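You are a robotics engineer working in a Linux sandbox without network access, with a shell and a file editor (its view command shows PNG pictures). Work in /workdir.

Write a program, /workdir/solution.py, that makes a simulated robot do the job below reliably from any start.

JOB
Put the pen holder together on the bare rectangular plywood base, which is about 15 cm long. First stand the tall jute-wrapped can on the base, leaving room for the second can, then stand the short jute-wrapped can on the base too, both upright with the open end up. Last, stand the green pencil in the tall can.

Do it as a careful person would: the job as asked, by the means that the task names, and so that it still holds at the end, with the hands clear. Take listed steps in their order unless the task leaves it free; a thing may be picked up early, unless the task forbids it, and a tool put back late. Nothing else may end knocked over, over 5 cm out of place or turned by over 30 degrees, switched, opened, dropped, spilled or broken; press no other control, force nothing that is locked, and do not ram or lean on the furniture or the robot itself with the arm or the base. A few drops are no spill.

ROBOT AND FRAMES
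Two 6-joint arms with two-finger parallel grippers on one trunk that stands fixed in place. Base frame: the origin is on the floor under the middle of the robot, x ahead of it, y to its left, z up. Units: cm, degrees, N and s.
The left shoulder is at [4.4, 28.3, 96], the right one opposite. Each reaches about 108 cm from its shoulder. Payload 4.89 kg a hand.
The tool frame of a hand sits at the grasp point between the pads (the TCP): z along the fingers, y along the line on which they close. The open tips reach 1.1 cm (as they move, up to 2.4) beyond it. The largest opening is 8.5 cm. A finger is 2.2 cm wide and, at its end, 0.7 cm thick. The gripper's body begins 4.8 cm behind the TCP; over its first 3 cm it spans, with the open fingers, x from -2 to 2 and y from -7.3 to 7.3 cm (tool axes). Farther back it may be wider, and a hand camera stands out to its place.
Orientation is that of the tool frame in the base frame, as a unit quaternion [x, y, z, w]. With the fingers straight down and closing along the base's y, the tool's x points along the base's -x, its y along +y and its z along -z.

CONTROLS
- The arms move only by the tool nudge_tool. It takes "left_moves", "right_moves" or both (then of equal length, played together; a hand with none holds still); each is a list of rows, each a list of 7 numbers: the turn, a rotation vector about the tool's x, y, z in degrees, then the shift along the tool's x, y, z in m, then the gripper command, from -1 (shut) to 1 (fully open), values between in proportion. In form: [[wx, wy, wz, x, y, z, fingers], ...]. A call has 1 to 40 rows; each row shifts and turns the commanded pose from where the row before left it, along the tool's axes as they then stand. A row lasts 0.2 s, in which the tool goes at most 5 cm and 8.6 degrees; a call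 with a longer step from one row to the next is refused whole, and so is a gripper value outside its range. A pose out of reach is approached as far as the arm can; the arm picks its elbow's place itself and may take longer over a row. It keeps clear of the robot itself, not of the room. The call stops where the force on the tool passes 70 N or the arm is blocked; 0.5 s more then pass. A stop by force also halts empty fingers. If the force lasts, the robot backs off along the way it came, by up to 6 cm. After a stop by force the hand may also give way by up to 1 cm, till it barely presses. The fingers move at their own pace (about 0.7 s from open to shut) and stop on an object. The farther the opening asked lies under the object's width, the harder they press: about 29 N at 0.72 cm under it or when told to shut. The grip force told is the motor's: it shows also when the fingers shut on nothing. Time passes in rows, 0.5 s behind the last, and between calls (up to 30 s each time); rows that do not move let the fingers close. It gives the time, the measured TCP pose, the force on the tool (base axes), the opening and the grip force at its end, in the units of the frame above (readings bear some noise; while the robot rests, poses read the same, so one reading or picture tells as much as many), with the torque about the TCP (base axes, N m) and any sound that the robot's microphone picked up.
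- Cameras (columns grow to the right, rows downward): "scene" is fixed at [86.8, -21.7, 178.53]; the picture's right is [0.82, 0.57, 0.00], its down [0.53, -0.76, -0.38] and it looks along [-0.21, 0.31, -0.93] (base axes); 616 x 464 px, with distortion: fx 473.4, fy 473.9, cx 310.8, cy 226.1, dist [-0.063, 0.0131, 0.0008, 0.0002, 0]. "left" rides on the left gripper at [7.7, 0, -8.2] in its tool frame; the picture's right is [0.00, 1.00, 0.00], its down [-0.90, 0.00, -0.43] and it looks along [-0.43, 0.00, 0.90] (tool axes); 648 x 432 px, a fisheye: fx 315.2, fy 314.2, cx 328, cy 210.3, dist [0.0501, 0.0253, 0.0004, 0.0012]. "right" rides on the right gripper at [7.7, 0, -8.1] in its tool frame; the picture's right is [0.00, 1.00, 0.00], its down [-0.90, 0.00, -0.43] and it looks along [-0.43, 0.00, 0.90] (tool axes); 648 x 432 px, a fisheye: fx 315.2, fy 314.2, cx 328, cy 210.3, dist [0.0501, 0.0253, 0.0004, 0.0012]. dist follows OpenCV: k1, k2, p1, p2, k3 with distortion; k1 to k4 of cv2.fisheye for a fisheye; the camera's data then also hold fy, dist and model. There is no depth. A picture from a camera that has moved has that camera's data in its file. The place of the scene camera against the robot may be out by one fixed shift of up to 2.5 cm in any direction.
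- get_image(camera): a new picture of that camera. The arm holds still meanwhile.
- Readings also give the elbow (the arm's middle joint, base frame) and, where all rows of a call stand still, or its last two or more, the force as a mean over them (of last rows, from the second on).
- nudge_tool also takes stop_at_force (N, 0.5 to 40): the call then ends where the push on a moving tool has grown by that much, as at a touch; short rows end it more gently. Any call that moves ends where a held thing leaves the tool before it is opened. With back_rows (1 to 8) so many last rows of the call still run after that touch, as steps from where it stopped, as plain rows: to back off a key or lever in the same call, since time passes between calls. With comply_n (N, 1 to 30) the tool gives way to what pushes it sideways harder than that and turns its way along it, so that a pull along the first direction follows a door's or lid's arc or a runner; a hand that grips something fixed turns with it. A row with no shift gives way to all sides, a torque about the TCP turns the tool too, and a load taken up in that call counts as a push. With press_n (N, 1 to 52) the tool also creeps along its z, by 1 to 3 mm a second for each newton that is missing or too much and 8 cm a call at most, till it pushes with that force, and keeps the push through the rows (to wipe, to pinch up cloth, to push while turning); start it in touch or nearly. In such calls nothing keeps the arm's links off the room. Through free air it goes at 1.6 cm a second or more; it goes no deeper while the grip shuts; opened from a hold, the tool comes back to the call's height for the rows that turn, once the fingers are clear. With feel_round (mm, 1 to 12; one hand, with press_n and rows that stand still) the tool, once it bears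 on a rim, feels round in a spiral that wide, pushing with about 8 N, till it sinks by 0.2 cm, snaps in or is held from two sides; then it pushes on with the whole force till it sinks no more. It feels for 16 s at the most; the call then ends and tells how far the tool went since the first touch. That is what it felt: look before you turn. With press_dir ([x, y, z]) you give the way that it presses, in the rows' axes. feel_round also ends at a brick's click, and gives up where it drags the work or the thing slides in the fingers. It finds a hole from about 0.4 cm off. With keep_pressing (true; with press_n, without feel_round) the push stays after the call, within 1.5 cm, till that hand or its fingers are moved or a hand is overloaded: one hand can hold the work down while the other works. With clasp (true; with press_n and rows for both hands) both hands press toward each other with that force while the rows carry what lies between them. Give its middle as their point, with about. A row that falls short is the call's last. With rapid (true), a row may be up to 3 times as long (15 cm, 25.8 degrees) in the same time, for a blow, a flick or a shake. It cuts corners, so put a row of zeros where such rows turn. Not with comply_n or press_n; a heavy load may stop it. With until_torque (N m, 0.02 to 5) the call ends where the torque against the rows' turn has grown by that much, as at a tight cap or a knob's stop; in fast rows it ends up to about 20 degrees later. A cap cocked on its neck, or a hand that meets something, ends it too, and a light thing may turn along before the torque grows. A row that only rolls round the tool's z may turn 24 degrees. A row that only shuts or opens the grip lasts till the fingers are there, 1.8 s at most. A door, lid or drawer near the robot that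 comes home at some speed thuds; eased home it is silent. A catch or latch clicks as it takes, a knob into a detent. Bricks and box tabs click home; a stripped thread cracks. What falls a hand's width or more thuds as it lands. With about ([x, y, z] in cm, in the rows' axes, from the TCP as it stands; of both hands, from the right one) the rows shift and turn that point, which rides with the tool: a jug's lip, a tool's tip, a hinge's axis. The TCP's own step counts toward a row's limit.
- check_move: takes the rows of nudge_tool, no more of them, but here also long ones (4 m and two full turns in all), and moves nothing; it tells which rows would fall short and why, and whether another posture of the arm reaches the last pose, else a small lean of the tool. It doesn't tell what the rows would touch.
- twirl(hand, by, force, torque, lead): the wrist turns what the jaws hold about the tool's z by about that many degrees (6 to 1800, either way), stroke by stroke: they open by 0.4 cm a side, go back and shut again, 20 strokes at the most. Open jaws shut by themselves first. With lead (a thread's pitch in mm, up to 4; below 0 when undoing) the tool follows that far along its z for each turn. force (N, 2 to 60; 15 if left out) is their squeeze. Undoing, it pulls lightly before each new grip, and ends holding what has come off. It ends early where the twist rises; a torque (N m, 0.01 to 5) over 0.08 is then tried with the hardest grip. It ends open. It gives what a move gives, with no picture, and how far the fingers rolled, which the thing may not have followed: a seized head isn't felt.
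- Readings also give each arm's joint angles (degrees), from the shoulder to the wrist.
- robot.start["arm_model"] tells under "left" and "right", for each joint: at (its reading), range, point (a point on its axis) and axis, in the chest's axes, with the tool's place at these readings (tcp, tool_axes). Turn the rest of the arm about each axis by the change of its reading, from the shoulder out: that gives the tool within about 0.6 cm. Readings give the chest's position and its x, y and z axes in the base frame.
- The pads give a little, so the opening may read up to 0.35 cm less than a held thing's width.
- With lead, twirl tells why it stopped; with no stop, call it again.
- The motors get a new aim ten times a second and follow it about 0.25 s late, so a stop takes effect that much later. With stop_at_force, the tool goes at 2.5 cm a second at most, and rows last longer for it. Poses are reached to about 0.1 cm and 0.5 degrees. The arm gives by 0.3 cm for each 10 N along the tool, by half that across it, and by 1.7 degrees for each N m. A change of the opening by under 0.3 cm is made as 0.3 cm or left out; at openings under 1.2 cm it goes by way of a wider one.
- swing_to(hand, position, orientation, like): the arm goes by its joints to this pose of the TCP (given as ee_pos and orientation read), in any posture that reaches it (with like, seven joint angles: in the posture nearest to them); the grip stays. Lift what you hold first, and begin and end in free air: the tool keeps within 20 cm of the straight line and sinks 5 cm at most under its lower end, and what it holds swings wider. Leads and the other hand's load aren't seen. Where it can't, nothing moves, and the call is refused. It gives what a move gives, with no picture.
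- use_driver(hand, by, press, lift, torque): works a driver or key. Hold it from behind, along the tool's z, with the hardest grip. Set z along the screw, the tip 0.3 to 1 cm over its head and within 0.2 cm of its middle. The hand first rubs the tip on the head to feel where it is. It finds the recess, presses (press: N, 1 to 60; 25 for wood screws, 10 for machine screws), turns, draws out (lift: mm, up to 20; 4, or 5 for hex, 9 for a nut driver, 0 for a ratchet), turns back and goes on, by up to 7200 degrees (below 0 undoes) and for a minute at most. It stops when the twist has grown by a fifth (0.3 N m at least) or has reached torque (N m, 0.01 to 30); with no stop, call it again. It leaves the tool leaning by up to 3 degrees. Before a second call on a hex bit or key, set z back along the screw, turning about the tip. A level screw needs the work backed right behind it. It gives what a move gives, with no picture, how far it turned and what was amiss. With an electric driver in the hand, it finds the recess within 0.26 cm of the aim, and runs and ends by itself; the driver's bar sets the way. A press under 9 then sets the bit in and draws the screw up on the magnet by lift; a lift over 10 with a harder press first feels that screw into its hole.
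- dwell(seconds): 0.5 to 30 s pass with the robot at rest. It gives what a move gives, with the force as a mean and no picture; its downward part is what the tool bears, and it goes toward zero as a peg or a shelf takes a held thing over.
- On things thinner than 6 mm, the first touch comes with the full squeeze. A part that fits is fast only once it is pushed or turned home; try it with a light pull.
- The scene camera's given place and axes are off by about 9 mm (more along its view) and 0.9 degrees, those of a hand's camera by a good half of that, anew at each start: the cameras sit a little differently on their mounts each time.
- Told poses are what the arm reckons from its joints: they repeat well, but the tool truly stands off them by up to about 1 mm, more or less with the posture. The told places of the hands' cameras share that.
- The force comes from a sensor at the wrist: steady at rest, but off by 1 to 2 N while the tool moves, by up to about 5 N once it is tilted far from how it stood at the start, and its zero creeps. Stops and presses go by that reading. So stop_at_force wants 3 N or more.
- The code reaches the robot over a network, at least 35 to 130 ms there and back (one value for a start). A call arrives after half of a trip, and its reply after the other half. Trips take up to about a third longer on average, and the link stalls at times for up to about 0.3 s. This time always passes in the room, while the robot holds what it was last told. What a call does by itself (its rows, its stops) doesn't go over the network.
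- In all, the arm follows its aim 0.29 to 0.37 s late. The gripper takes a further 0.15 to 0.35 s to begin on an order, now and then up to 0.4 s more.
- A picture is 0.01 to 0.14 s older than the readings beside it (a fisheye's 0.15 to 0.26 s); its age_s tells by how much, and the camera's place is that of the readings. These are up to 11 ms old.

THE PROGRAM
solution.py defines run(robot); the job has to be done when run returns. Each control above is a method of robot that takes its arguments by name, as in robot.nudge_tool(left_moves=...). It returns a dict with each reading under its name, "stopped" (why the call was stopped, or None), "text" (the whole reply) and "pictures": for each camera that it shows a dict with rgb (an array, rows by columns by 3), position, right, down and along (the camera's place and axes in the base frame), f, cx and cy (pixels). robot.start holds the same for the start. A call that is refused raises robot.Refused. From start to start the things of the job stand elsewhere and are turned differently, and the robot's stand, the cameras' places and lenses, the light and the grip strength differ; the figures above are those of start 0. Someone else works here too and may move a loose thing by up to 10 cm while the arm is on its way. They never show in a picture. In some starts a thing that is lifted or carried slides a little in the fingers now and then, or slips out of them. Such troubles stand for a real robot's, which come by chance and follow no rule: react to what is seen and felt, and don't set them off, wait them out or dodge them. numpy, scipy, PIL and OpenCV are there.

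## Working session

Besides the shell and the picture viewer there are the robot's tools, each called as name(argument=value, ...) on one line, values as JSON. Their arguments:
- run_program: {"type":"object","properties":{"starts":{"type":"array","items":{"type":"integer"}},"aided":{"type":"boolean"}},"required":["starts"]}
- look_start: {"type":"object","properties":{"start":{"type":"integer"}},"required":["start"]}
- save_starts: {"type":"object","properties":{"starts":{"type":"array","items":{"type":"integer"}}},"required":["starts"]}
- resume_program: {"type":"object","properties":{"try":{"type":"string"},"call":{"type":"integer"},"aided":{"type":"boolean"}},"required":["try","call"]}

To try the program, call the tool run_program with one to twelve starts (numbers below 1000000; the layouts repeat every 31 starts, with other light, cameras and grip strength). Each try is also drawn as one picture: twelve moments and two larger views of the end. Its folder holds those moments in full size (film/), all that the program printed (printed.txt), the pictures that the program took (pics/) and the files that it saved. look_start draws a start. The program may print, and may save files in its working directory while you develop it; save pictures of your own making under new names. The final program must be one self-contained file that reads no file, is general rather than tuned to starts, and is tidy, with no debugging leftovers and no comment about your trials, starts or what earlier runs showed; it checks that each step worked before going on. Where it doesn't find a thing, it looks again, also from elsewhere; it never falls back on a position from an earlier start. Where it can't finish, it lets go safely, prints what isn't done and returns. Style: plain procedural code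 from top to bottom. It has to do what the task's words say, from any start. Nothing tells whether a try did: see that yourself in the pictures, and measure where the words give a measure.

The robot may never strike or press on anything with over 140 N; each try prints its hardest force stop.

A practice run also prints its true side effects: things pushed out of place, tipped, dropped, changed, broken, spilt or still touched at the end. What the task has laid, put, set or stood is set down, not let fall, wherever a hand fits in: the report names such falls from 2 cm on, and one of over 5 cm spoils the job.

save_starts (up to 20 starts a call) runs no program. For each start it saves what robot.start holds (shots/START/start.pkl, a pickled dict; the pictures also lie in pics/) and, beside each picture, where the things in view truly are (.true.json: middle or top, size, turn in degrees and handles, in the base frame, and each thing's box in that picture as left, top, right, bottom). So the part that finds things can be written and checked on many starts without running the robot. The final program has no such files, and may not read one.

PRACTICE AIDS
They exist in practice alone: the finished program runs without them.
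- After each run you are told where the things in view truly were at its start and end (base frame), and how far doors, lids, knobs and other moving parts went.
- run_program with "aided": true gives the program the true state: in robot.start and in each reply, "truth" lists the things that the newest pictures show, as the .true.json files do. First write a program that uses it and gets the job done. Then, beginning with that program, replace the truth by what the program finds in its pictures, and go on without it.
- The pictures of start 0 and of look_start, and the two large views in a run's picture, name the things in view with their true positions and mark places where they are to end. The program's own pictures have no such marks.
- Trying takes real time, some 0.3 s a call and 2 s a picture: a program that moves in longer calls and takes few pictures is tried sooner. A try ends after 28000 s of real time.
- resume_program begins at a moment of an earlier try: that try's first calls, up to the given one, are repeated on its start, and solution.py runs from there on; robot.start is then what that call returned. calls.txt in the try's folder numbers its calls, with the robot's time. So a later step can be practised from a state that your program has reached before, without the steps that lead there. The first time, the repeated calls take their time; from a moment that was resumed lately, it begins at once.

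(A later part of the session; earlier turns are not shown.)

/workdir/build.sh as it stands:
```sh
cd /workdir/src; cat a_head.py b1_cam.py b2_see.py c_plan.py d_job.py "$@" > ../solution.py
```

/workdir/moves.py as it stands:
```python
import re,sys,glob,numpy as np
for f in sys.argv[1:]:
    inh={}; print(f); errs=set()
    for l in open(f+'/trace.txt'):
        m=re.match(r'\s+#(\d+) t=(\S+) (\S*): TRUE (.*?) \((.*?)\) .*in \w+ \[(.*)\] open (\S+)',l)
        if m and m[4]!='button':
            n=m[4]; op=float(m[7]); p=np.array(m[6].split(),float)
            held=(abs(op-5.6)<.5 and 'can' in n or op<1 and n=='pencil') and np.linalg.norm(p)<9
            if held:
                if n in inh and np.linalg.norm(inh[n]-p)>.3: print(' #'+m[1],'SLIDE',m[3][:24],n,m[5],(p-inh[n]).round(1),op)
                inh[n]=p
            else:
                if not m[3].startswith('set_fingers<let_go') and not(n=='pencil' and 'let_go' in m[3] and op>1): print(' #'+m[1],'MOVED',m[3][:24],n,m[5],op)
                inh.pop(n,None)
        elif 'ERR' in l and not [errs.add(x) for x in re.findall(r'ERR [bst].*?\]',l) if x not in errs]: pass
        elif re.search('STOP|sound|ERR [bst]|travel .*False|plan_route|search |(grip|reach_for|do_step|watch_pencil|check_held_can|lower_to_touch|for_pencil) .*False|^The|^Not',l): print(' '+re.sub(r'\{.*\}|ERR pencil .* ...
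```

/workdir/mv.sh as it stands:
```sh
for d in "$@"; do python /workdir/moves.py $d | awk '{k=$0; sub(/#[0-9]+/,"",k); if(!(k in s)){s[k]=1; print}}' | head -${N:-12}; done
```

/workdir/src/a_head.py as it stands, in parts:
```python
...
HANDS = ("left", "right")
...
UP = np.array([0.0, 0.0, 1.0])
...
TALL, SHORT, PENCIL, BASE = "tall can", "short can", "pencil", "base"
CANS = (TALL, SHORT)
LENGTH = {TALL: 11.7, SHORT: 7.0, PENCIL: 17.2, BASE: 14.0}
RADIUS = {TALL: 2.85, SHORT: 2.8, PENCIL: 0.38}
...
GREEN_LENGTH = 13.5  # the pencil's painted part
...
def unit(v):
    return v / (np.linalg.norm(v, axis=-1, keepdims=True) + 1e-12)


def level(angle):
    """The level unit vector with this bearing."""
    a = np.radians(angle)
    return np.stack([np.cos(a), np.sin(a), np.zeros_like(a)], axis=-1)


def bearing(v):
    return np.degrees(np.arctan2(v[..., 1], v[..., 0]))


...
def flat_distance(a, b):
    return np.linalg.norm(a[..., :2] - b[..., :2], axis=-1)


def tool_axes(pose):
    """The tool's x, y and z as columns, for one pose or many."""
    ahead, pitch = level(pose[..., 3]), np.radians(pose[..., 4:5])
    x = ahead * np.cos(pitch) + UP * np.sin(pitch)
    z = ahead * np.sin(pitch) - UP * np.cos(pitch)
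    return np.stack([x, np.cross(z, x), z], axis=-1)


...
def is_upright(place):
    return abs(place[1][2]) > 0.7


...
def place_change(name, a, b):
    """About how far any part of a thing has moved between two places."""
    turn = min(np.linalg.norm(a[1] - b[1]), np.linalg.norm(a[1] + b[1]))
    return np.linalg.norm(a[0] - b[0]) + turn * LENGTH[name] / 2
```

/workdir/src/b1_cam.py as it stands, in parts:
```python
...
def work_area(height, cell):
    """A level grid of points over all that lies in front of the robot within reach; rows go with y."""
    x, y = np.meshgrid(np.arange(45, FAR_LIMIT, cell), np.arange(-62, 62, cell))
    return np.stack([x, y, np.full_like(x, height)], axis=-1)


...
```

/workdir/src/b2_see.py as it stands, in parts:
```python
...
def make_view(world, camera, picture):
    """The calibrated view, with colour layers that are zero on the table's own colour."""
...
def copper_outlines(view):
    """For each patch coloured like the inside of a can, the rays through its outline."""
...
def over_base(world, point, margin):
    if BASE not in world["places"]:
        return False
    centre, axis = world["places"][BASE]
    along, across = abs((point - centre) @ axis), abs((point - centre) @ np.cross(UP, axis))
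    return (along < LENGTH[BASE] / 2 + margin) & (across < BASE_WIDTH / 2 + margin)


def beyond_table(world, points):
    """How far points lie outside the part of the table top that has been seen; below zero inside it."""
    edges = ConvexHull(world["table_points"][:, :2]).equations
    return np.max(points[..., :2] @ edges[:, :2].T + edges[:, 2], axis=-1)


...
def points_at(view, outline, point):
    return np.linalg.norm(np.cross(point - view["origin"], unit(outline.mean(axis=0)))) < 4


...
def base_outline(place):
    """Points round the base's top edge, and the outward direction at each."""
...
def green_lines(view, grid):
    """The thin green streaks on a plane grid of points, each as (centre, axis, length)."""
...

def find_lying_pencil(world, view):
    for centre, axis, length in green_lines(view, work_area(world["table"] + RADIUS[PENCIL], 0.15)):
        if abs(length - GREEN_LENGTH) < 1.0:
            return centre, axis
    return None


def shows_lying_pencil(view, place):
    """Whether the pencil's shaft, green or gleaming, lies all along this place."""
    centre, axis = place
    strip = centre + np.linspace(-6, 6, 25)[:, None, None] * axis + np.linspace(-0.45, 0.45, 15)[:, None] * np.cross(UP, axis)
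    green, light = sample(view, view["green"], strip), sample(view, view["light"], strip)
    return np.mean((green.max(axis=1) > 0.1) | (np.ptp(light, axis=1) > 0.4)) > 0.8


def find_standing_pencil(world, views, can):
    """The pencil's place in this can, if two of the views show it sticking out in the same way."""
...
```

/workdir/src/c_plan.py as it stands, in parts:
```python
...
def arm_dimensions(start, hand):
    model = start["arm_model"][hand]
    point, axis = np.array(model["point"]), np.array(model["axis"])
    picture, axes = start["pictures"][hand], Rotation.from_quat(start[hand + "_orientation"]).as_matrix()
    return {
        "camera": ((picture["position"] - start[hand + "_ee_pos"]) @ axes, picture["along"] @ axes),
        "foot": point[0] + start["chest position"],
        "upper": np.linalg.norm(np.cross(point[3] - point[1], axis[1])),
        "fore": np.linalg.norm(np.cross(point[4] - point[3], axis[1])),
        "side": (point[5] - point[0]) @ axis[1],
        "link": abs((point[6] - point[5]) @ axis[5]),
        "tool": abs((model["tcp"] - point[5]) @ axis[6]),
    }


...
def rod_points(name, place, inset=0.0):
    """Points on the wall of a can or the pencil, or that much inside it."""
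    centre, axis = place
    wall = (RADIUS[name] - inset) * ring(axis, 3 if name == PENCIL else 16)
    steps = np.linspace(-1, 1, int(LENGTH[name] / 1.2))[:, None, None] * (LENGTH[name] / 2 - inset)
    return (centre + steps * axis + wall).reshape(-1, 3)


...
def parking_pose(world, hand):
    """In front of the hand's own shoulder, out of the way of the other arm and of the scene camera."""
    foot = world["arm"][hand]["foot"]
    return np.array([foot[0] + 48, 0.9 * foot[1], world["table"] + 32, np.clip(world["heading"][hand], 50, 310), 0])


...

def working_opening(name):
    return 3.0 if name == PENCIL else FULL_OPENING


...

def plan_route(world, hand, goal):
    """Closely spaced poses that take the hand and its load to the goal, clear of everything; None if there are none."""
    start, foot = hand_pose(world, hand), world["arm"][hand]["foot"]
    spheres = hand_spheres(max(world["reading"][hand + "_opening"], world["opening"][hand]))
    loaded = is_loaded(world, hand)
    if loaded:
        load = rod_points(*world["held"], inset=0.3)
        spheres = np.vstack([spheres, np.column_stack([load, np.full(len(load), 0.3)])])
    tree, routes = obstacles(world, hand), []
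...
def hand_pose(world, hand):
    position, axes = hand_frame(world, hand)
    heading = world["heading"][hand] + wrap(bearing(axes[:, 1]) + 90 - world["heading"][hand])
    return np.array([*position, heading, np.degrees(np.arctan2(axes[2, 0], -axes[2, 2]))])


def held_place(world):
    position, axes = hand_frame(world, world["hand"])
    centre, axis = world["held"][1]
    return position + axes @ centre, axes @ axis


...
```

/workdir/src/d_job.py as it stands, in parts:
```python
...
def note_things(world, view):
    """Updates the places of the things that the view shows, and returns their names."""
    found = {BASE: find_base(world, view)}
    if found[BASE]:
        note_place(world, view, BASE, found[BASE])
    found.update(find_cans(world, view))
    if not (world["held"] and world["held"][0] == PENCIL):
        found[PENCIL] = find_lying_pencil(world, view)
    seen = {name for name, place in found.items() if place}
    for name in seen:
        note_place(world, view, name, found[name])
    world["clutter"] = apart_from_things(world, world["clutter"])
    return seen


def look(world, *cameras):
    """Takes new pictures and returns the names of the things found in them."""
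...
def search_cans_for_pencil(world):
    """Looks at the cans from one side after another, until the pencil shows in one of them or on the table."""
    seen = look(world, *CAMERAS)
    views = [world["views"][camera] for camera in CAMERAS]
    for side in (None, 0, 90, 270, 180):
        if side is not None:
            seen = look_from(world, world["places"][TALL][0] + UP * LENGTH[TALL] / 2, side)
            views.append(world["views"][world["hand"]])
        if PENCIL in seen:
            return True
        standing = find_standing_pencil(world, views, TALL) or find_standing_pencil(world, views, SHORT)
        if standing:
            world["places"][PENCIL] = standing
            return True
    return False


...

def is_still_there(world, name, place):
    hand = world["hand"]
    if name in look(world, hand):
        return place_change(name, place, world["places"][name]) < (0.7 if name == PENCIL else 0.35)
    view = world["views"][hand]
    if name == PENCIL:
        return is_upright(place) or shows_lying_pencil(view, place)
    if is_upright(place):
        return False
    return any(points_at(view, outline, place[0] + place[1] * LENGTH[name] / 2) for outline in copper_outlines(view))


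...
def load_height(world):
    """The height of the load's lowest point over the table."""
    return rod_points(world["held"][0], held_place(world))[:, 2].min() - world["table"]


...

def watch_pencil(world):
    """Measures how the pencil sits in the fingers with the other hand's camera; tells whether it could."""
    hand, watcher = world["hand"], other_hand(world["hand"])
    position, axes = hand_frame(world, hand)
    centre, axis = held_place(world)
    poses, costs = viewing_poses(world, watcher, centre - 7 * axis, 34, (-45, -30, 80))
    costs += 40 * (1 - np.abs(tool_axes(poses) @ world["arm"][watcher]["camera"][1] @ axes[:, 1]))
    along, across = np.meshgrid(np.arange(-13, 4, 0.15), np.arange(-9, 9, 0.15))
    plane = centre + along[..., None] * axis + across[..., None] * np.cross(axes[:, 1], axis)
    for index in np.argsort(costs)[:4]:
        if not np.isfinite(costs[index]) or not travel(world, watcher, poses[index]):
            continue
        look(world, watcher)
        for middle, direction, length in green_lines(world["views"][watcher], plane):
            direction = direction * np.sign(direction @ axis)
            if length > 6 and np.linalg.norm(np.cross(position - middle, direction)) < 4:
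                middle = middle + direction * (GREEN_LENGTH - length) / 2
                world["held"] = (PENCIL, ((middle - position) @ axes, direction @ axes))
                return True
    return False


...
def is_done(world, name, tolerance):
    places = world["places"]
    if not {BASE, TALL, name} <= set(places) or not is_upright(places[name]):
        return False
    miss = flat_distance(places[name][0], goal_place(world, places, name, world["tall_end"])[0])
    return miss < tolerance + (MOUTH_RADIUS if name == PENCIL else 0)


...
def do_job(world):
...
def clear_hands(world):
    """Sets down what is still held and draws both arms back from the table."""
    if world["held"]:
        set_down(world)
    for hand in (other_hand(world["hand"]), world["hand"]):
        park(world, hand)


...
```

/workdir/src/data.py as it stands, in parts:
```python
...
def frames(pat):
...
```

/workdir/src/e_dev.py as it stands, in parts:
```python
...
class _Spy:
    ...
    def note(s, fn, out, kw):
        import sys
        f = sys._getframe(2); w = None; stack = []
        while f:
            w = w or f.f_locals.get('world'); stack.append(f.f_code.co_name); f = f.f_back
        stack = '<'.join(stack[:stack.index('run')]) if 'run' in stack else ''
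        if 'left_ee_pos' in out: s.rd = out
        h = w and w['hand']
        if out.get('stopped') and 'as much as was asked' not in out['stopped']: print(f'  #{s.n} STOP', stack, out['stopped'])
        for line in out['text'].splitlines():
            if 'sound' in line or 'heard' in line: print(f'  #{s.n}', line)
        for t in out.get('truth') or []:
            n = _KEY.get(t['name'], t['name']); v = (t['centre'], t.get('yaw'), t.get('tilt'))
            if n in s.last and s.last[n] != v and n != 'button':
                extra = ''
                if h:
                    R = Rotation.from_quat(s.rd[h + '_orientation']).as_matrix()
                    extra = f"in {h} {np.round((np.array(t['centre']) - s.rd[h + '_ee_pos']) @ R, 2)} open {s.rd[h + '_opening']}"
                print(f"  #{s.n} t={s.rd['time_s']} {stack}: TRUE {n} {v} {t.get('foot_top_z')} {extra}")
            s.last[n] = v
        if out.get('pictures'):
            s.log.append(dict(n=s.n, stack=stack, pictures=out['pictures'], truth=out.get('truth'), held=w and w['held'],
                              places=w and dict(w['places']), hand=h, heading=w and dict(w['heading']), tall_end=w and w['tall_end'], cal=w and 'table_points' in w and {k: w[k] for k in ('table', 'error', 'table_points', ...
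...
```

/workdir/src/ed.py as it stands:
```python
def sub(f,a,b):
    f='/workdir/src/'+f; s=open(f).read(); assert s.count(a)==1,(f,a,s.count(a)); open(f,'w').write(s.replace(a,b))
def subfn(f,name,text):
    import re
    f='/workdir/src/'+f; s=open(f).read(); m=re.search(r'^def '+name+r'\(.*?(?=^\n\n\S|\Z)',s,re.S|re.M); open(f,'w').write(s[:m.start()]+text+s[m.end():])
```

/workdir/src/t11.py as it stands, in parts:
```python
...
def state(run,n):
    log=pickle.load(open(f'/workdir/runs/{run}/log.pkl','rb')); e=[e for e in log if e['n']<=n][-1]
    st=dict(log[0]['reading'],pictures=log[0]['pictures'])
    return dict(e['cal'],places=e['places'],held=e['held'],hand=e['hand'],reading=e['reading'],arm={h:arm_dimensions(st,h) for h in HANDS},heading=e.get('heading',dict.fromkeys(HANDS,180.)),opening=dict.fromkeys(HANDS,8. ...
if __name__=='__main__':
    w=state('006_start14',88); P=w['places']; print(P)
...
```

View /workdir/pics/s.jpg

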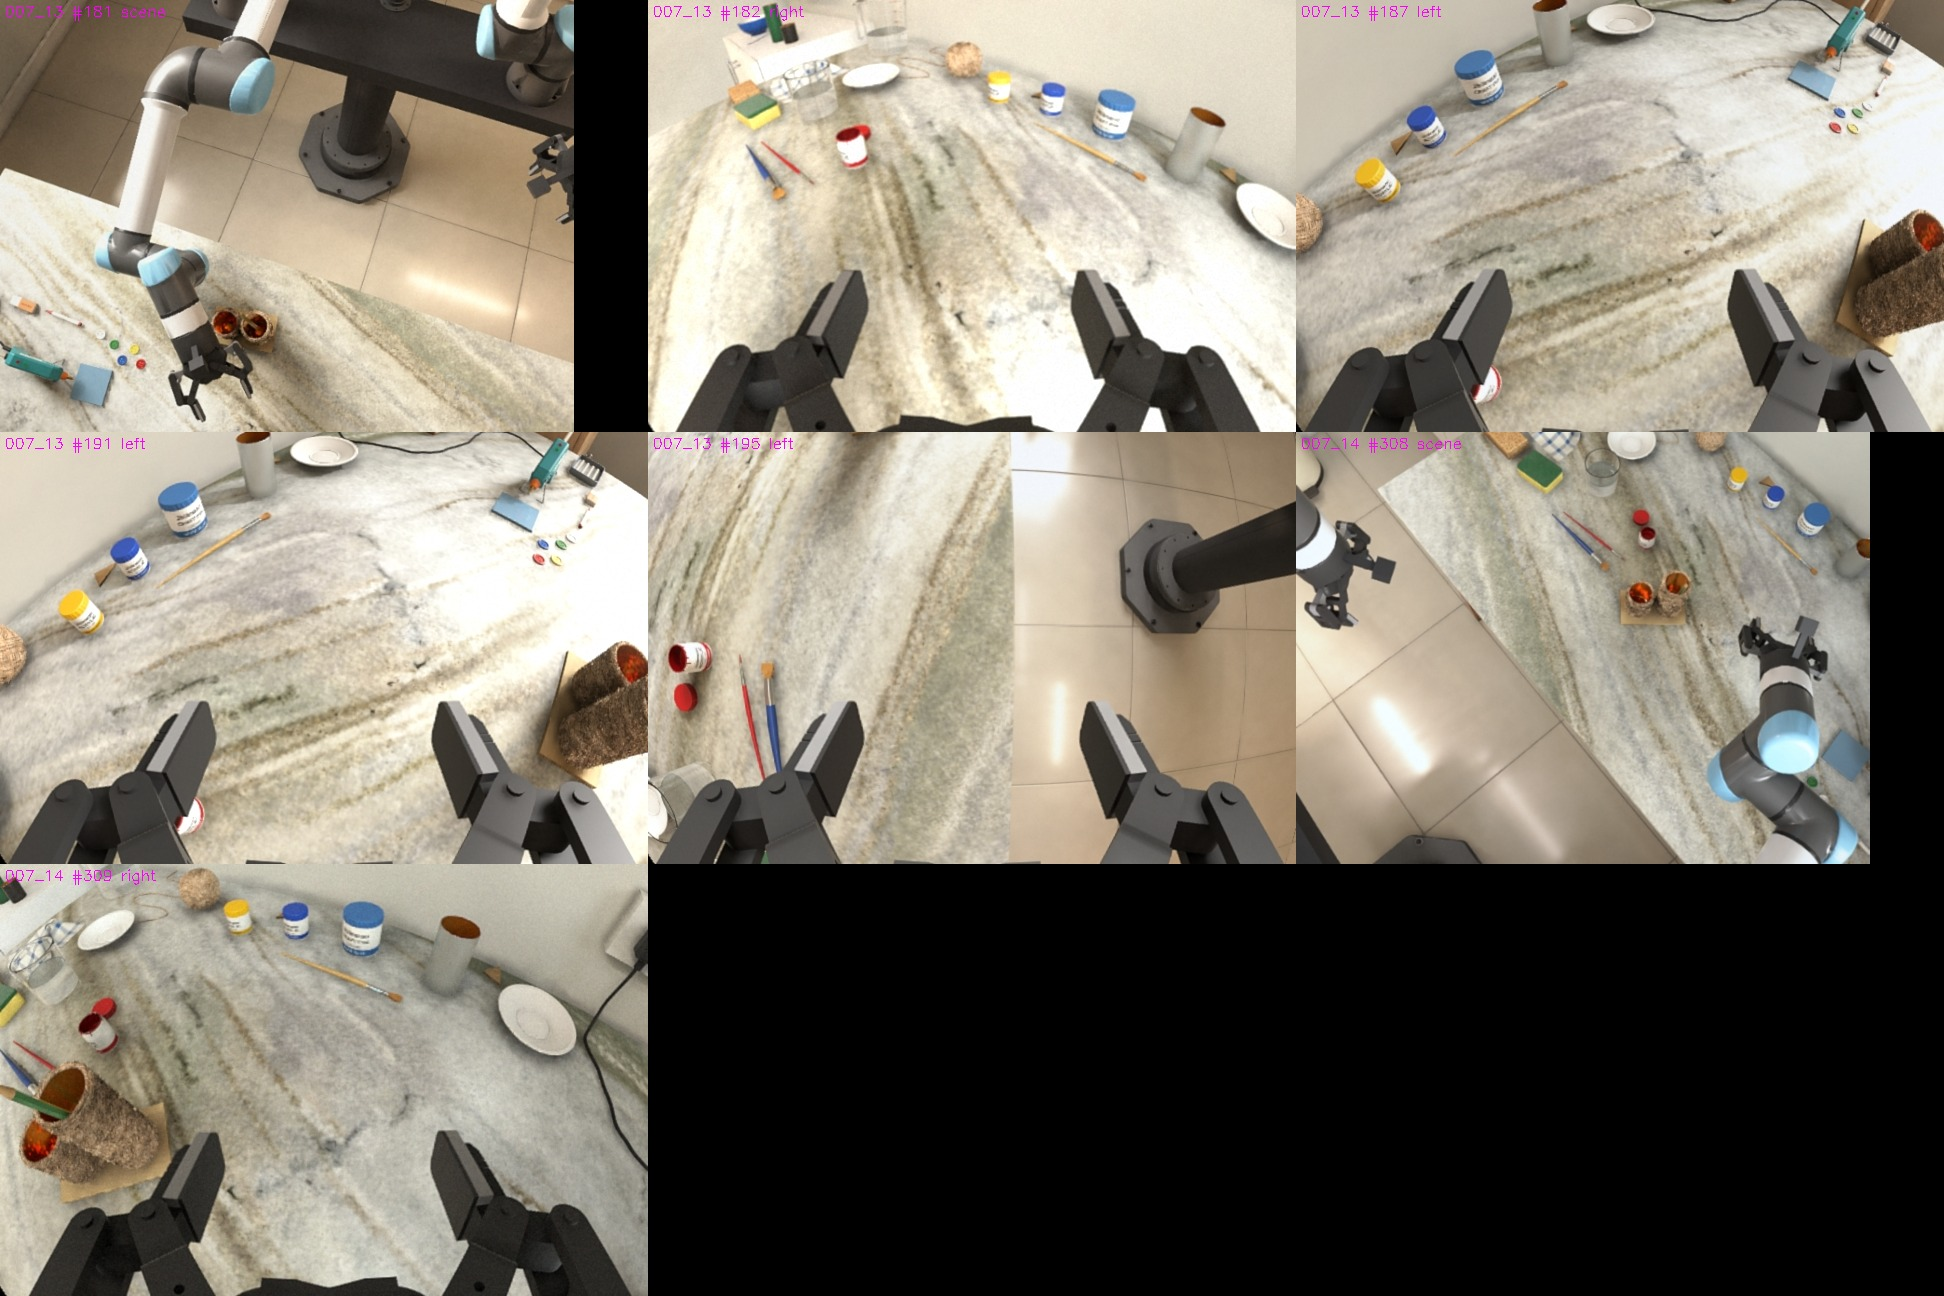

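```bash
cd /workdir/src; cat > t12.py <<'E'
for f in 'a_head b1_cam b2_see c_plan d_job data'.split(): exec(open(f'/workdir/src/{f}.py').read())
R=[]
for name,w,e,c,v,T in frames(sys.argv[1]):
    if e['n']==0 or PENCIL not in T or (e['held'] and e['held'][0]==PENCIL): continue
    v=make_view(w,c,e['pictures'][c]); t=T[PENCIL]
    for centre,axis,length in green_lines(v, work_area(w["table"] + RADIUS[PENCIL], 0.15)):
        if length>8:
            good=np.linalg.norm(np.cross(centre-t['centre'],axis))<1 and t['centre'][2]<79
            r=[good,length,unit(v['origin']-centre)[2],np.linalg.norm(np.cross(centre-t['centre'],axis))]
            R.append(r)
            if not good: print(name,e['n'],c,np.array(r),centre)
R=np.array(R); print(np.percentile(R[R[:,0]>0],[0,5,25,50,95,100],axis=0))
E
python t12.py '007_*' | tail -30
```

```text
007_start11 139 left [0.   8.72 0.41 9.76] [120.19 -37.3   78.36]
007_start12 162 right [ 0.   20.89  0.39  9.87] [115.39  39.33  78.38]
007_start13 168 right [ 0.   14.28  0.42  9.73] [115.69   6.63  78.42]
007_start13 203 left [0.   8.37 0.71 9.73] [101.61 -12.1   78.42]
007_start13 250 left [0.   8.5  0.71 9.76] [101.55 -11.93  78.42]
007_start14 221 left [ 0.   13.17  0.42  9.89] [118.51 -10.9   78.37]
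007_start14 235 right [ 0.   17.17  0.29  9.77] [95.82 53.47 78.37]
007_start14 261 right [ 0.   12.64  0.52  9.78] [99.51 33.52 78.37]
007_start14 264 right [ 0.   12.64  0.52  9.78] [99.51 33.52 78.37]
007_start14 289 left [ 0.   13.59  0.56  9.87] [117.02  -1.66  78.37]
007_start14 292 left [ 0.   13.69  0.56  9.87] [117.06  -1.7   78.37]
007_start14 305 right [ 0.   26.43  0.35  9.79] [96.79 48.9  78.37]
007_start14 309 right [ 0.   11.91  0.6   9.8 ] [95.7  29.08 78.37]
007_start14 331 right [ 0.   12.01  0.53  9.73] [101.66  32.95  78.37]
007_start14 342 right [ 0.   10.92  0.61  9.74] [97.99 28.54 78.37]
007_start14 346 right [ 0.   10.96  0.61  9.74] [98.1  28.7  78.37]
007_start14 354 right [ 0.   10.91  0.61  9.74] [98.22 28.42 78.37]
007_start14 376 right [ 0.   12.02  0.53  9.73] [101.68  32.8   78.37]
007_start17 186 right [0.   8.06 0.43 9.78] [119.18  10.62  78.33]
007_start4 138 left [ 0.   24.59  0.38  9.77] [ 80.09 -26.89  78.46]
007_start5 155 right [ 0.   23.91  0.39  9.82] [115.33  21.92  78.46]
007_start5 160 left [0.   8.95 0.68 9.79] [108.49  -1.45  78.46]
007_start6 144 left [ 0.   22.44  0.39  9.82] [103.18 -27.89  78.4 ]
007_start8 164 right [ 0.   28.69  0.38  9.92] [85.28 32.43 78.19]
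[[ 1.    8.1   0.36  0.  ]
 [ 1.    9.11  0.48  0.02]
 [ 1.   13.12  0.67  0.06]
 [ 1.   13.42  0.8   0.08]
 [ 1.   13.87  0.99  0.24]
 [ 1.   14.35  1.    0.29]]
```

```bash
cd /workdir/src; python - <<'E'
from ed import *
subfn('b2_see.py','find_lying_pencil','''def find_lying_pencil(world, view):
    """The pencil's place on the table. A streak that is seen just over a can may be the pencil standing in it."""
    over_cans = [place[0] + UP * (LENGTH[name] / 2 + 2) for name, place in world["places"].items() if name in CANS]
    for centre, axis, length in green_lines(view, work_area(world["table"] + RADIUS[PENCIL], 0.15)):
        sight = unit(centre - view["origin"])[None]
        if abs(length - GREEN_LENGTH) < 1.0 and not any(points_at(view, sight, point) for point in over_cans):
            return centre, axis
    return None
''')
f='d_job.py'
sub(f,'''        if PENCIL in seen:
            return True
        standing = find_standing_pencil(world, views, TALL) or find_standing_pencil(world, views, SHORT)
        if standing:
            world["places"][PENCIL] = standing
            return True
''','''        standing = find_standing_pencil(world, views, TALL) or find_standing_pencil(world, views, SHORT)
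        if standing:
            world["places"][PENCIL] = standing
        if standing or PENCIL in seen:
            return True
''')
subfn(f,'is_still_there','''def is_still_there(world, name, place):
    seen = name in look(world, world["hand"])
    view, change = world["views"][world["hand"]], place_change(name, place, world["places"][name])
    if name == PENCIL:
        return change < 1.5 and (is_upright(place) or shows_lying_pencil(view, place))
    if seen or is_upright(place):
        return seen and change < 0.4
    return any(points_at(view, outline, place[0] + place[1] * LENGTH[name] / 2) for outline in copper_outlines(view))
''')
sub('e_dev.py',"and n != 'button':","and n not in ('button', 'spare hot glue stick'):")
E
sh ../build.sh e_dev.py; cd ..; sed -i "s/if n in inh and np.linalg/if n in inh and not m[3].startswith('set_fingers<grip') and np.linalg/" moves.py
```

```text
(no output)
```

run_program(starts=[15,16,18,19,31,32,33,34,35,36,37,38], aided=true)

```text
start 15: the program ran to its end; ended at 226 s after 150 calls; force stops 0; side effects: none; picture: runs/008_start15/film.png
truly, at the start (base frame, cm): tall jute-wrapped can middle [81.3, 25.0, 83.8], turned -141.0 degrees; plywood base middle [97.0, 5.3, 78.3], turned -154.0 degrees; short jute-wrapped can middle [81.6, -31.9, 81.5], turned -174.0 degrees; pencil middle [89.6, -14.4, 78.4], turned 62.0 degrees
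truly, at the end (base frame, cm): tall jute-wrapped can middle [100.2, 6.9, 84.4], turned -141.0 degrees; plywood base middle [97.0, 5.3, 78.3], turned -154.0 degrees; short jute-wrapped can middle [94.1, 3.9, 82.1], turned -174.0 degrees; pencil middle [101.8, 7.0, 88.1], turned 177.0 degrees
truly, parts that move: glue gun trigger turns from 0 (shut) to 24 (open) degrees: -0 at the start, -0 to -0 on the way, -0 at the end; loaded hot glue stick slides from 0 (shut) to 46 (open) mm: 0 at the start, 0 to 0 on the way, 0 at the end
cpu 15.1

start 16: the program ran to its end; ended at 243 s after 161 calls; force stops 0; side effects: none; picture: runs/008_start16/film.png
truly, at the start (base frame, cm): tall jute-wrapped can middle [80.3, 18.4, 83.8], turned 72.0 degrees; plywood base middle [97.5, 12.7, 78.3], turned 120.0 degrees; short jute-wrapped can middle [76.5, -35.0, 81.5], turned -20.0 degrees; pencil middle [84.6, -21.6, 78.4], turned 41.0 degrees
truly, at the end (base frame, cm): tall jute-wrapped can middle [99.2, 9.7, 84.4], turned 72.0 degrees; plywood base middle [97.5, 12.7, 78.3], turned 120.0 degrees; short jute-wrapped can middle [95.9, 15.5, 82.1], turned -20.0 degrees; pencil middle [97.7, 8.9, 88.1], turned 41.0 degrees
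truly, parts that move: glue gun trigger turns from 0 (shut) to 24 (open) degrees: -0 at the start, -0 to -0 on the way, -0 at the end; loaded hot glue stick slides from 0 (shut) to 46 (open) mm: 0 at the start, 0 to 0 on the way, 0 at the end
cpu 14.5

start 18: the program ran to its end; ended at 232 s after 156 calls; force stops 0; side effects: none; picture: runs/008_start18/film.png
truly, at the start (base frame, cm): tall jute-wrapped can middle [78.7, 6.5, 83.8], turned 82.0 degrees; plywood base middle [93.3, 15.6, 78.3], turned -145.0 degrees; short jute-wrapped can middle [71.4, -10.5, 81.5], turned -12.0 degrees; pencil middle [72.4, -3.4, 78.4], turned 1.0 degrees
truly, at the end (base frame, cm): tall jute-wrapped can middle [96.2, 17.7, 84.4], turned 82.0 degrees; plywood base middle [93.3, 15.6, 78.3], turned -145.0 degrees; short jute-wrapped can middle [90.7, 13.8, 82.1], turned -12.0 degrees; pencil middle [94.8, 18.5, 88.1], turned -20.0 degrees
truly, parts that move: glue gun trigger turns from 0 (shut) to 24 (open) degrees: -0 at the start, -0 to -0 on the way, -0 at the end
cpu 14.2

start 19: the program ran to its end; ended at 201 s after 138 calls; force stops 0; side effects: none; picture: runs/008_start19/film.png
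truly, at the start (base frame, cm): tall jute-wrapped can middle [107.7, 16.7, 83.8], turned 10.0 degrees; plywood base middle [89.9, 3.9, 78.3], turned -48.0 degrees; short jute-wrapped can middle [84.8, -10.6, 81.5], turned -173.0 degrees; pencil middle [76.9, 18.6, 78.4], turned 149.0 degrees
truly, at the end (base frame, cm): tall jute-wrapped can middle [92.0, 1.3, 84.4], turned -6.0 degrees; plywood base middle [89.9, 3.9, 78.3], turned -48.0 degrees; short jute-wrapped can middle [87.6, 6.2, 82.1], turned -173.0 degrees; pencil middle [93.0, -0.2, 88.1], turned -48.0 degrees
truly, parts that move: glue gun trigger turns from 0 (shut) to 24 (open) degrees: -0 at the start, -0 to -0 on the way, -0 at the end; loaded hot glue stick slides from 0 (shut) to 46 (open) mm: 0 at the start, 0 to 0 on the way, 0 at the end
cpu 13.2

start 31: the program ran to its end; ended at 198 s after 138 calls; force stops 0; side effects: none; picture: runs/008_start31/film.png
truly, at the start (base frame, cm): tall jute-wrapped can middle [99.3, 15.5, 83.8], turned 171.0 degrees; plywood base middle [92.6, 3.2, 78.3], turned -174.0 degrees; short jute-wrapped can middle [93.2, -7.4, 81.5], turned 21.0 degrees; pencil middle [81.0, 19.1, 78.4], turned 58.0 degrees
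truly, at the end (base frame, cm): tall jute-wrapped can middle [96.1, 3.7, 84.4], turned 172.0 degrees; plywood base middle [92.6, 3.2, 78.3], turned -174.0 degrees; short jute-wrapped can middle [89.5, 3.0, 82.1], turned 29.0 degrees; pencil middle [97.2, 2.3, 88.1], turned -43.0 degrees
truly, parts that move: glue gun trigger turns from 0 (shut) to 24 (open) degrees: -0 at the start, -0 to -0 on the way, -0 at the end; loaded hot glue stick slides from 0 (shut) to 46 (open) mm: 0 at the start, 0 to 0 on the way, 0 at the end
cpu 14.0

start 32: the program ran to its end; ended at 206 s after 155 calls; force stops 0; side effects: none; picture: runs/008_start32/film.png
truly, at the start (base frame, cm): tall jute-wrapped can middle [98.7, 2.4, 83.8], turned -135.0 degrees; plywood base middle [84.0, 3.0, 78.3], turned 77.0 degrees; short jute-wrapped can middle [80.1, -26.0, 81.5], turned 89.0 degrees; pencil middle [83.6, -9.8, 78.4], turned -177.0 degrees
truly, at the end (base frame, cm): tall jute-wrapped can middle [83.4, -0.2, 84.4], turned -143.0 degrees; plywood base middle [84.0, 3.0, 78.3], turned 77.0 degrees; short jute-wrapped can middle [84.9, 6.1, 82.1], turned 67.0 degrees; pencil middle [85.0, 0.1, 88.1], turned 8.0 degrees
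truly, parts that move: glue gun trigger turns from 0 (shut) to 24 (open) degrees: -0 at the start, -0 to -0 on the way, -0 at the end; loaded hot glue stick slides from 0 (shut) to 46 (open) mm: 0 at the start, 0 to 0 on the way, 0 at the end
cpu 14.3

start 33: the program ran to its end; ended at 195 s after 136 calls; force stops 0; side effects: none; picture: runs/008_start33/film.png
truly, at the start (base frame, cm): tall jute-wrapped can middle [104.0, 11.3, 83.8], turned -165.0 degrees; plywood base middle [97.0, -13.1, 78.3], turned -70.0 degrees; short jute-wrapped can middle [72.1, -9.8, 81.5], turned 100.0 degrees; pencil middle [66.1, 13.9, 78.4], turned -97.0 degrees
truly, at the end (base frame, cm): tall jute-wrapped can middle [95.8, -9.9, 84.4], turned -172.0 degrees; plywood base middle [97.0, -13.1, 78.3], turned -70.0 degrees; short jute-wrapped can middle [98.1, -16.1, 82.1], turned 107.0 degrees; pencil middle [96.8, -11.2, 88.1], turned -52.0 degrees
truly, parts that move: glue gun trigger turns from 0 (shut) to 24 (open) degrees: -0 at the start, -0 to -0 on the way, -0 at the end; loaded hot glue stick slides from 0 (shut) to 46 (open) mm: 0 at the start, 0 to 0 on the way, 0 at the end
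cpu 14.3

start 34: the program ran to its end; ended at 233 s after 164 calls; force stops 0; side effects: none; picture: runs/008_start34/film.png
truly, at the start (base frame, cm): tall jute-wrapped can middle [73.7, 0.8, 83.8], turned -92.0 degrees; plywood base middle [83.8, -9.9, 78.3], turned -157.0 degrees; short jute-wrapped can middle [108.8, -21.5, 81.5], turned 140.0 degrees; pencil middle [77.3, 21.0, 78.4], turned -111.0 degrees
truly, at the end (base frame, cm): tall jute-wrapped can middle [86.9, -8.7, 84.4], turned -93.0 degrees; plywood base middle [83.8, -9.9, 78.3], turned -157.0 degrees; short jute-wrapped can middle [80.8, -11.1, 82.1], turned 155.0 degrees; pencil middle [85.7, -7.5, 88.1], turned 128.0 degrees
truly, parts that move: glue gun trigger turns from 0 (shut) to 24 (open) degrees: -0 at the start, -0 to -0 on the way, -0 at the end; loaded hot glue stick slides from 0 (shut) to 46 (open) mm: 0 at the start, 0 to 0 on the way, 0 at the end
cpu 15.8

start 35: the program ran to its end; ended at 213 s after 147 calls; force stops 0; side effects: none; picture: runs/008_start35/film.png
truly, at the start (base frame, cm): tall jute-wrapped can middle [76.1, 20.3, 83.8], turned 123.0 degrees; plywood base middle [82.5, 7.4, 78.3], turned -169.0 degrees; short jute-wrapped can middle [86.7, -24.0, 81.5], turned 176.0 degrees; pencil middle [97.5, -4.9, 78.4], turned -100.0 degrees
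truly, at the end (base frame, cm): tall jute-wrapped can middle [85.9, 8.4, 84.4], turned 124.0 degrees; plywood base middle [82.5, 7.5, 78.3], turned -169.0 degrees; short jute-wrapped can middle [79.4, 6.8, 82.1], turned -156.0 degrees; pencil middle [84.2, 8.2, 88.1], turned 177.0 degrees
truly, parts that move: glue gun trigger turns from 0 (shut) to 24 (open) degrees: -0 at the start, -0 to -0 on the way, -0 at the end; loaded hot glue stick slides from 0 (shut) to 46 (open) mm: 0 at the start, 0 to 0 on the way, 0 at the end
cpu 15.2

start 36: the program ran to its end; ended at 240 s after 171 calls; force stops 0; side effects: none; picture: runs/008_start36/film.png
truly, at the start (base frame, cm): tall jute-wrapped can middle [81.4, 26.2, 83.8], turned -90.0 degrees; plywood base middle [91.5, -4.0, 78.3], turned -18.0 degrees; short jute-wrapped can middle [101.9, -18.0, 81.5], turned 8.0 degrees; pencil middle [75.5, -8.9, 78.4], turned -128.0 degrees
truly, at the end (base frame, cm): tall jute-wrapped can middle [94.7, -5.2, 84.4], turned -90.0 degrees; plywood base middle [91.5, -4.0, 78.3], turned -18.0 degrees; short jute-wrapped can middle [88.6, -3.2, 82.1], turned 9.0 degrees; pencil middle [93.3, -4.2, 88.1], turned 135.0 degrees
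truly, parts that move: glue gun trigger turns from 0 (shut) to 24 (open) degrees: -0 at the start, -0 to -0 on the way, -0 at the end; loaded hot glue stick slides from 0 (shut) to 46 (open) mm: 0 at the start, 0 to 0 on the way, 0 at the end
cpu 16.9

start 37: the program ran to its end; ended at 198 s after 136 calls; force stops 0; side effects: none; picture: runs/008_start37/film.png
truly, at the start (base frame, cm): tall jute-wrapped can middle [67.1, 20.7, 83.8], turned -169.0 degrees; plywood base middle [84.8, -1.8, 78.3], turned 128.0 degrees; short jute-wrapped can middle [91.1, -16.9, 81.5], turned 113.0 degrees; pencil middle [76.0, -16.1, 78.4], turned 174.0 degrees
truly, at the end (base frame, cm): tall jute-wrapped can middle [82.6, 0.8, 84.4], turned -169.0 degrees; plywood base middle [84.8, -1.8, 78.3], turned 128.0 degrees; short jute-wrapped can middle [86.8, -4.4, 82.1], turned 120.0 degrees; pencil middle [84.3, 0.9, 88.1], turned 1.0 degrees
truly, parts that move: glue gun trigger turns from 0 (shut) to 24 (open) degrees: -0 at the start, -0 to -0 on the way, -0 at the end
cpu 13.1

start 38: the program ran to its end; ended at 235 s after 173 calls; force stops 0; side effects: none; picture: runs/008_start38/film.png
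truly, at the start (base frame, cm): tall jute-wrapped can middle [73.5, 29.6, 83.8], turned -3.0 degrees; plywood base middle [89.3, -7.8, 78.3], turned -146.0 degrees; short jute-wrapped can middle [90.3, -24.3, 81.5], turned 40.0 degrees; pencil middle [74.9, 16.6, 78.4], turned 132.0 degrees
truly, at the end (base frame, cm): tall jute-wrapped can middle [92.2, -5.8, 84.4], turned -3.0 degrees; plywood base middle [89.3, -7.8, 78.3], turned -146.0 degrees; short jute-wrapped can middle [86.6, -9.6, 82.1], turned 40.0 degrees; pencil middle [91.6, -4.2, 88.1], turned -65.0 degrees
truly, parts that move: glue gun trigger turns from 0 (shut) to 24 (open) degrees: -0 at the start, -0 to -0 on the way, -0 at the end; loaded hot glue stick slides from 0 (shut) to 46 (open) mm: 0 at the start, 0 to 0 on the way, 0 at the end
cpu 17.4
```

```bash
cd /workdir; sh mv.sh runs/008_*
```

```text
runs/008_start15
runs/008_start16
runs/008_start18
runs/008_start19
 #24 look (scene left) ->    ERR tall can [-0.23 -0.22  0.13]
 #110 search (pencil) -> True
runs/008_start31
runs/008_start32
runs/008_start33
runs/008_start34
 #129 look (scene right) ->   ERR tall can [ 0.42  0.09 -0.1 ]
 #150 SLIDE move<travel<g<carry_penc pencil [86.9, -8.7, 102.0], 12.0, 89 [-0.2  0.2  0.2] 0.65
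runs/008_start35
 #28 search (tall can) -> True
 #43 SLIDE move<carry_can<do_step<g tall can [79.3, 16.2, 84.7], 124.0, 0 [-0.6  0.   0.9] 5.68
 #90 MOVED move<carry_can<do_step<g tall can [85.9, 8.4, 84.4], 124.0, 0 5.6
 #90 MOVED move<carry_can<do_step<g base [82.5, 7.5, 78.3], -169.0, 0 5.6
 #90 SLIDE move<carry_can<do_step<g short can [77.5, -0.4, 81.5], -160.0, 0 [-1.3 -0.   1.6] 5.6
runs/008_start36
 #127 search (pencil) -> True
 #132 MOVED move<reach_for<g<pick<do pencil [78.7, -3.9, 78.4], -128.0, 0 3.05
 #136 reach_for (pencil [ 72.01 -13.4   80.7  231.83 -25.  ]) -> False
runs/008_start37
runs/008_start38
 #28 search (tall can) -> True
 #86 MOVED move<reach_for<g<pick<do short can [97.3, -19.6, 81.5], 40.0, 0 8.51
 #90 reach_for (short can [ 90.26 -24.37  82.27  37.5   35.  ]) -> False
```

```bash
cd /workdir/src; cat > t13.py <<'E'
for f in 'a_head b1_cam b2_see c_plan d_job data'.split(): exec(open(f'/workdir/src/{f}.py').read())
import collections
if not os.path.exists('/tmp/cals.pkl'):
    L=[]
    for d in glob.glob('/workdir/runs/00[78]_*'):
        log=pickle.load(open(d+'/log.pkl','rb')); st=dict(log[0]['reading'],pictures=log[0]['pictures'])
        L.append((log[-1]['cal'],{h:arm_dimensions(st,h) for h in HANDS}))
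    pickle.dump(L,open('/tmp/cals.pkl','wb'))
L=pickle.load(open('/tmp/cals.pkl','rb'))
class Fake:
    def __init__(s): s.r={'stopped':None}; s.n=0
    def put(s,h,pose): s.r[h+'_ee_pos']=pose[:3].copy(); s.r[h+'_orientation']=Rotation.from_matrix(tool_axes(pose)).as_quat(); s.r[h+'_opening']=8.5
    def nudge_tool(s,stop_at_force=None,**k):
        (key,rows),=k.items(); h=key[:-6]; s.n+=1; s.r['stopped']=None
        for row in rows:
            assert np.linalg.norm(row[:3])<8.6 and np.linalg.norm(row[3:6])<.05 and abs(row[6])<=1
            R=Rotation.from_quat(s.r[h+'_orientation']); s.r[h+'_ee_pos']=s.r[h+'_ee_pos']+R.apply(row[3:6])*100
            s.r[h+'_orientation']=(R*Rotation.from_rotvec(row[:3],degrees=True)).as_quat()
            s.r[h+'_opening']=max((row[6]+1)*4.25,2*RADIUS[CUR[0]])
            W['reading']=dict(s.r)
            if stop_at_force and W['held']:
                g=(.6 if over_base(W,held_place(W)[0],0) else 0)+(1 if W['held'][0]==PENCIL and is_upright(held_place(W)) else 0)
                d=g-load_height(W)
                if d>0: s.r[h+'_ee_pos'][2]+=d; s.r['stopped']='touch'; break
        return dict(s.r)
    def dwell(s,**k): return dict(s.r)
CUR=[TALL]; EV=[]
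def look(world,*c): world['views']=collections.defaultdict(dict); return set(world['places'])
def is_still_there(world,name,place):
    if name in MOVE: world['places'][name]=MOVE.pop(name); return False
    return True
def check_held_can(world): return True
def search_cans_for_pencil(world): return True
def survey(world,a): return True
def green_lines(v,p): c,a=held_place(W); return [(c,a,GREEN_LENGTH)]
def hook(fn,cb):
    f=globals()[fn]
    def g(*a,**k):
        r=f(*a,**k); cb(r,*a)
        if len(EV)>7: raise StopIteration
        return r
    globals()[fn]=g
_pick=pick
def pick(world,name):
    CUR[0]=name; r=_pick(world,name)
    if r is None: EV.append('NOPICK '+name); raise StopIteration
    if r[1]: EV.append('relay '+name)
    if name in CANS and flat_distance(held_place(world)[0],hand_pose(world,world['hand']))>1: EV.append('tip '+name)
    return r
hook('plan_route',lambda r,*a: r is None and EV.append('noroute '+sys._getframe(2).f_code.co_name+'<'+sys._getframe(3).f_code.co_name))
hook('watch_pencil',lambda r,*a: r or EV.append('nowatch'))
def outline(n,p): return (base_outline(p)[0] if n==BASE else rod_points(n,p))[:,:2]
def free(P,n,p,cl):
    o=outline(n,p); rest=np.vstack([outline(k,q) for k,q in P.items() if k!=n]+[cl[:,:2]])
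    return cKDTree(rest).query(o)[0].min()>2.5 and beyond_table(W,p[0])<0 and not(n!=BASE and over_base(W,p[0],0))
def setup(seed):
    global W,MOVE
    rg=np.random.default_rng(seed); cal,arm=L[rg.integers(len(L))]; robot=Fake(); P={}
    W=dict(cal,robot=robot,hand='left',held=None,places=P,views={},arm=arm,heading=dict.fromkeys(HANDS,180.),opening=dict.fromkeys(HANDS,8.5),failed_takes=[],tall_end=level(0.))
    for h in HANDS: robot.put(h,parking_pose(W,h))
    W['reading']=dict(robot.r); z=W['table']
    for n,x,y,h in ((BASE,(78,106),(-18,18),.6),(TALL,(66,108),(-3,36),5.85),(SHORT,(66,109),(-36,0),3.5),(PENCIL,(65,102),(-25,25),.38)):
        while 1:
            p=(np.array([rg.uniform(*x),rg.uniform(*y),z+h]),UP if n in CANS else level(rg.uniform(0,360)))
            if free(P,n,p,W['clutter']) and min(flat_distance(p[0],arm[k]['foot']) for k in HANDS)<105.5: P[n]=p; break
    MOVE={}; n=[SHORT,PENCIL][rg.integers(2)]
    for i in range(30):
        p=(P[n][0]+level(rg.uniform(0,360))*rg.uniform(5,10),P[n][1])
        if free(P,n,p,W['clutter']): MOVE[n]=p; break
    EV.clear()
if __name__=='__main__':
    C=collections.Counter()
    for seed in eval(sys.argv[1]):
        setup(seed); P0={**W['places'],**MOVE}
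        try: do_job(W); clear_hands(W)
        except StopIteration: pass
        ok=all(is_done(W,n,.8) for n in (TALL,SHORT,PENCIL)); C['ok' if ok else 'FAIL']+=1; C.update(set(EV))
        if not ok or any('no' in e for e in EV): print(seed,ok,sorted(set(EV)),' '.join(f'{n[0]}({p[0][0]:.0f},{p[0][1]:.0f},{bearing(p[1]):.0f})' for n,p in P0.items()),flush=True)
    print(C)
E
(OMP_NUM_THREADS=1 timeout 560 python t13.py 'range(0,110)' > /tmp/a.txt 2>&1 &  OMP_NUM_THREADS=1 timeout 560 python t13.py 'range(110,220)' > /tmp/b.txt 2>&1; wait); tail -n 22 /tmp/a.txt /tmp/b.txt | cut -c1-260
```

```text
==> /tmp/a.txt <==
1 False ['noroute travel<carry_pencil'] b(105,-13,-18) t(79,14,0) s(80,-8,0) p(71,1,48)
10 False ['NOPICK pencil'] b(84,12,54) t(72,26,0) s(72,-3,0) p(106,-5,116)
12 False ['noroute travel<carry_pencil'] b(105,-11,65) t(81,6,0) s(87,-12,0) p(82,21,93)
15 False ['noroute travel<carry_pencil'] b(101,-6,16) t(90,3,0) s(97,-24,0) p(86,17,-79)
21 False ['NOPICK pencil'] b(95,8,32) t(84,1,0) s(74,-12,0) p(100,-20,-53)
37 False ['NOPICK pencil'] b(97,-16,-107) t(79,15,0) s(74,-32,0) p(102,16,88)
39 False ['NOPICK pencil'] b(93,-13,110) t(72,6,0) s(106,-12,0) p(94,14,76)
63 True ['noroute travel<carry_pencil', 'tip tall can'] b(106,-11,-178) t(74,4,0) s(82,-26,0) p(74,25,178)
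71 False ['noroute travel<carry_pencil'] b(93,9,-131) t(75,-1,0) s(94,-32,0) p(79,-9,-122)
76 False ['NOPICK pencil'] b(80,-7,-158) t(81,4,0) s(78,-25,0) p(103,17,-94)
96 False ['NOPICK pencil'] b(99,2,176) t(88,24,0) s(70,-1,0) p(89,-11,-67)
Counter({'ok': 100, 'FAIL': 10, 'NOPICK pencil': 6, 'noroute travel<carry_pencil': 5, 'relay short can': 3, 'relay pencil': 3, 'tip short can': 2, 'tip tall can': 1})

==> /tmp/b.txt <==
118 False ['noroute travel<carry_pencil'] b(104,-8,78) t(88,-2,0) s(69,-7,0) p(101,14,-2)
135 False ['NOPICK pencil'] b(86,14,-5) t(75,4,0) s(105,-18,0) p(100,9,-160)
154 False ['NOPICK pencil'] b(96,-11,72) t(104,6,0) s(83,-1,0) p(90,6,85)
157 False ['NOPICK pencil'] b(102,-4,70) t(80,32,0) s(74,-7,0) p(97,8,74)
158 False ['noroute travel<carry_pencil'] b(100,3,-146) t(81,36,0) s(72,-5,0) p(92,-16,-177)
166 False ['NOPICK pencil'] b(83,7,83) t(106,23,0) s(85,-31,0) p(105,-3,-107)
183 False ['NOPICK pencil'] b(103,7,29) t(81,18,0) s(82,-15,0) p(95,-3,-79)
199 False ['NOPICK pencil'] b(95,-15,48) t(89,36,0) s(81,-25,0) p(107,15,79)
208 False ['noroute travel<carry_pencil'] b(97,-11,-163) t(77,3,0) s(68,-27,0) p(101,17,-76)
210 False ['NOPICK pencil'] b(97,-3,-138) t(67,19,0) s(84,-19,0) p(100,-24,-95)
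213 False ['NOPICK pencil'] b(98,-3,143) t(83,30,0) s(77,-34,0) p(108,15,112)
217 False ['noroute travel<carry_pencil'] b(98,8,-124) t(80,32,0) s(95,-10,0) p(86,-27,45)
Counter({'ok': 98, 'FAIL': 12, 'NOPICK pencil': 8, 'noroute travel<carry_pencil': 4, 'tip short can': 2, 'relay short can': 2, 'relay pencil': 1, 'relay tall can': 1})
```

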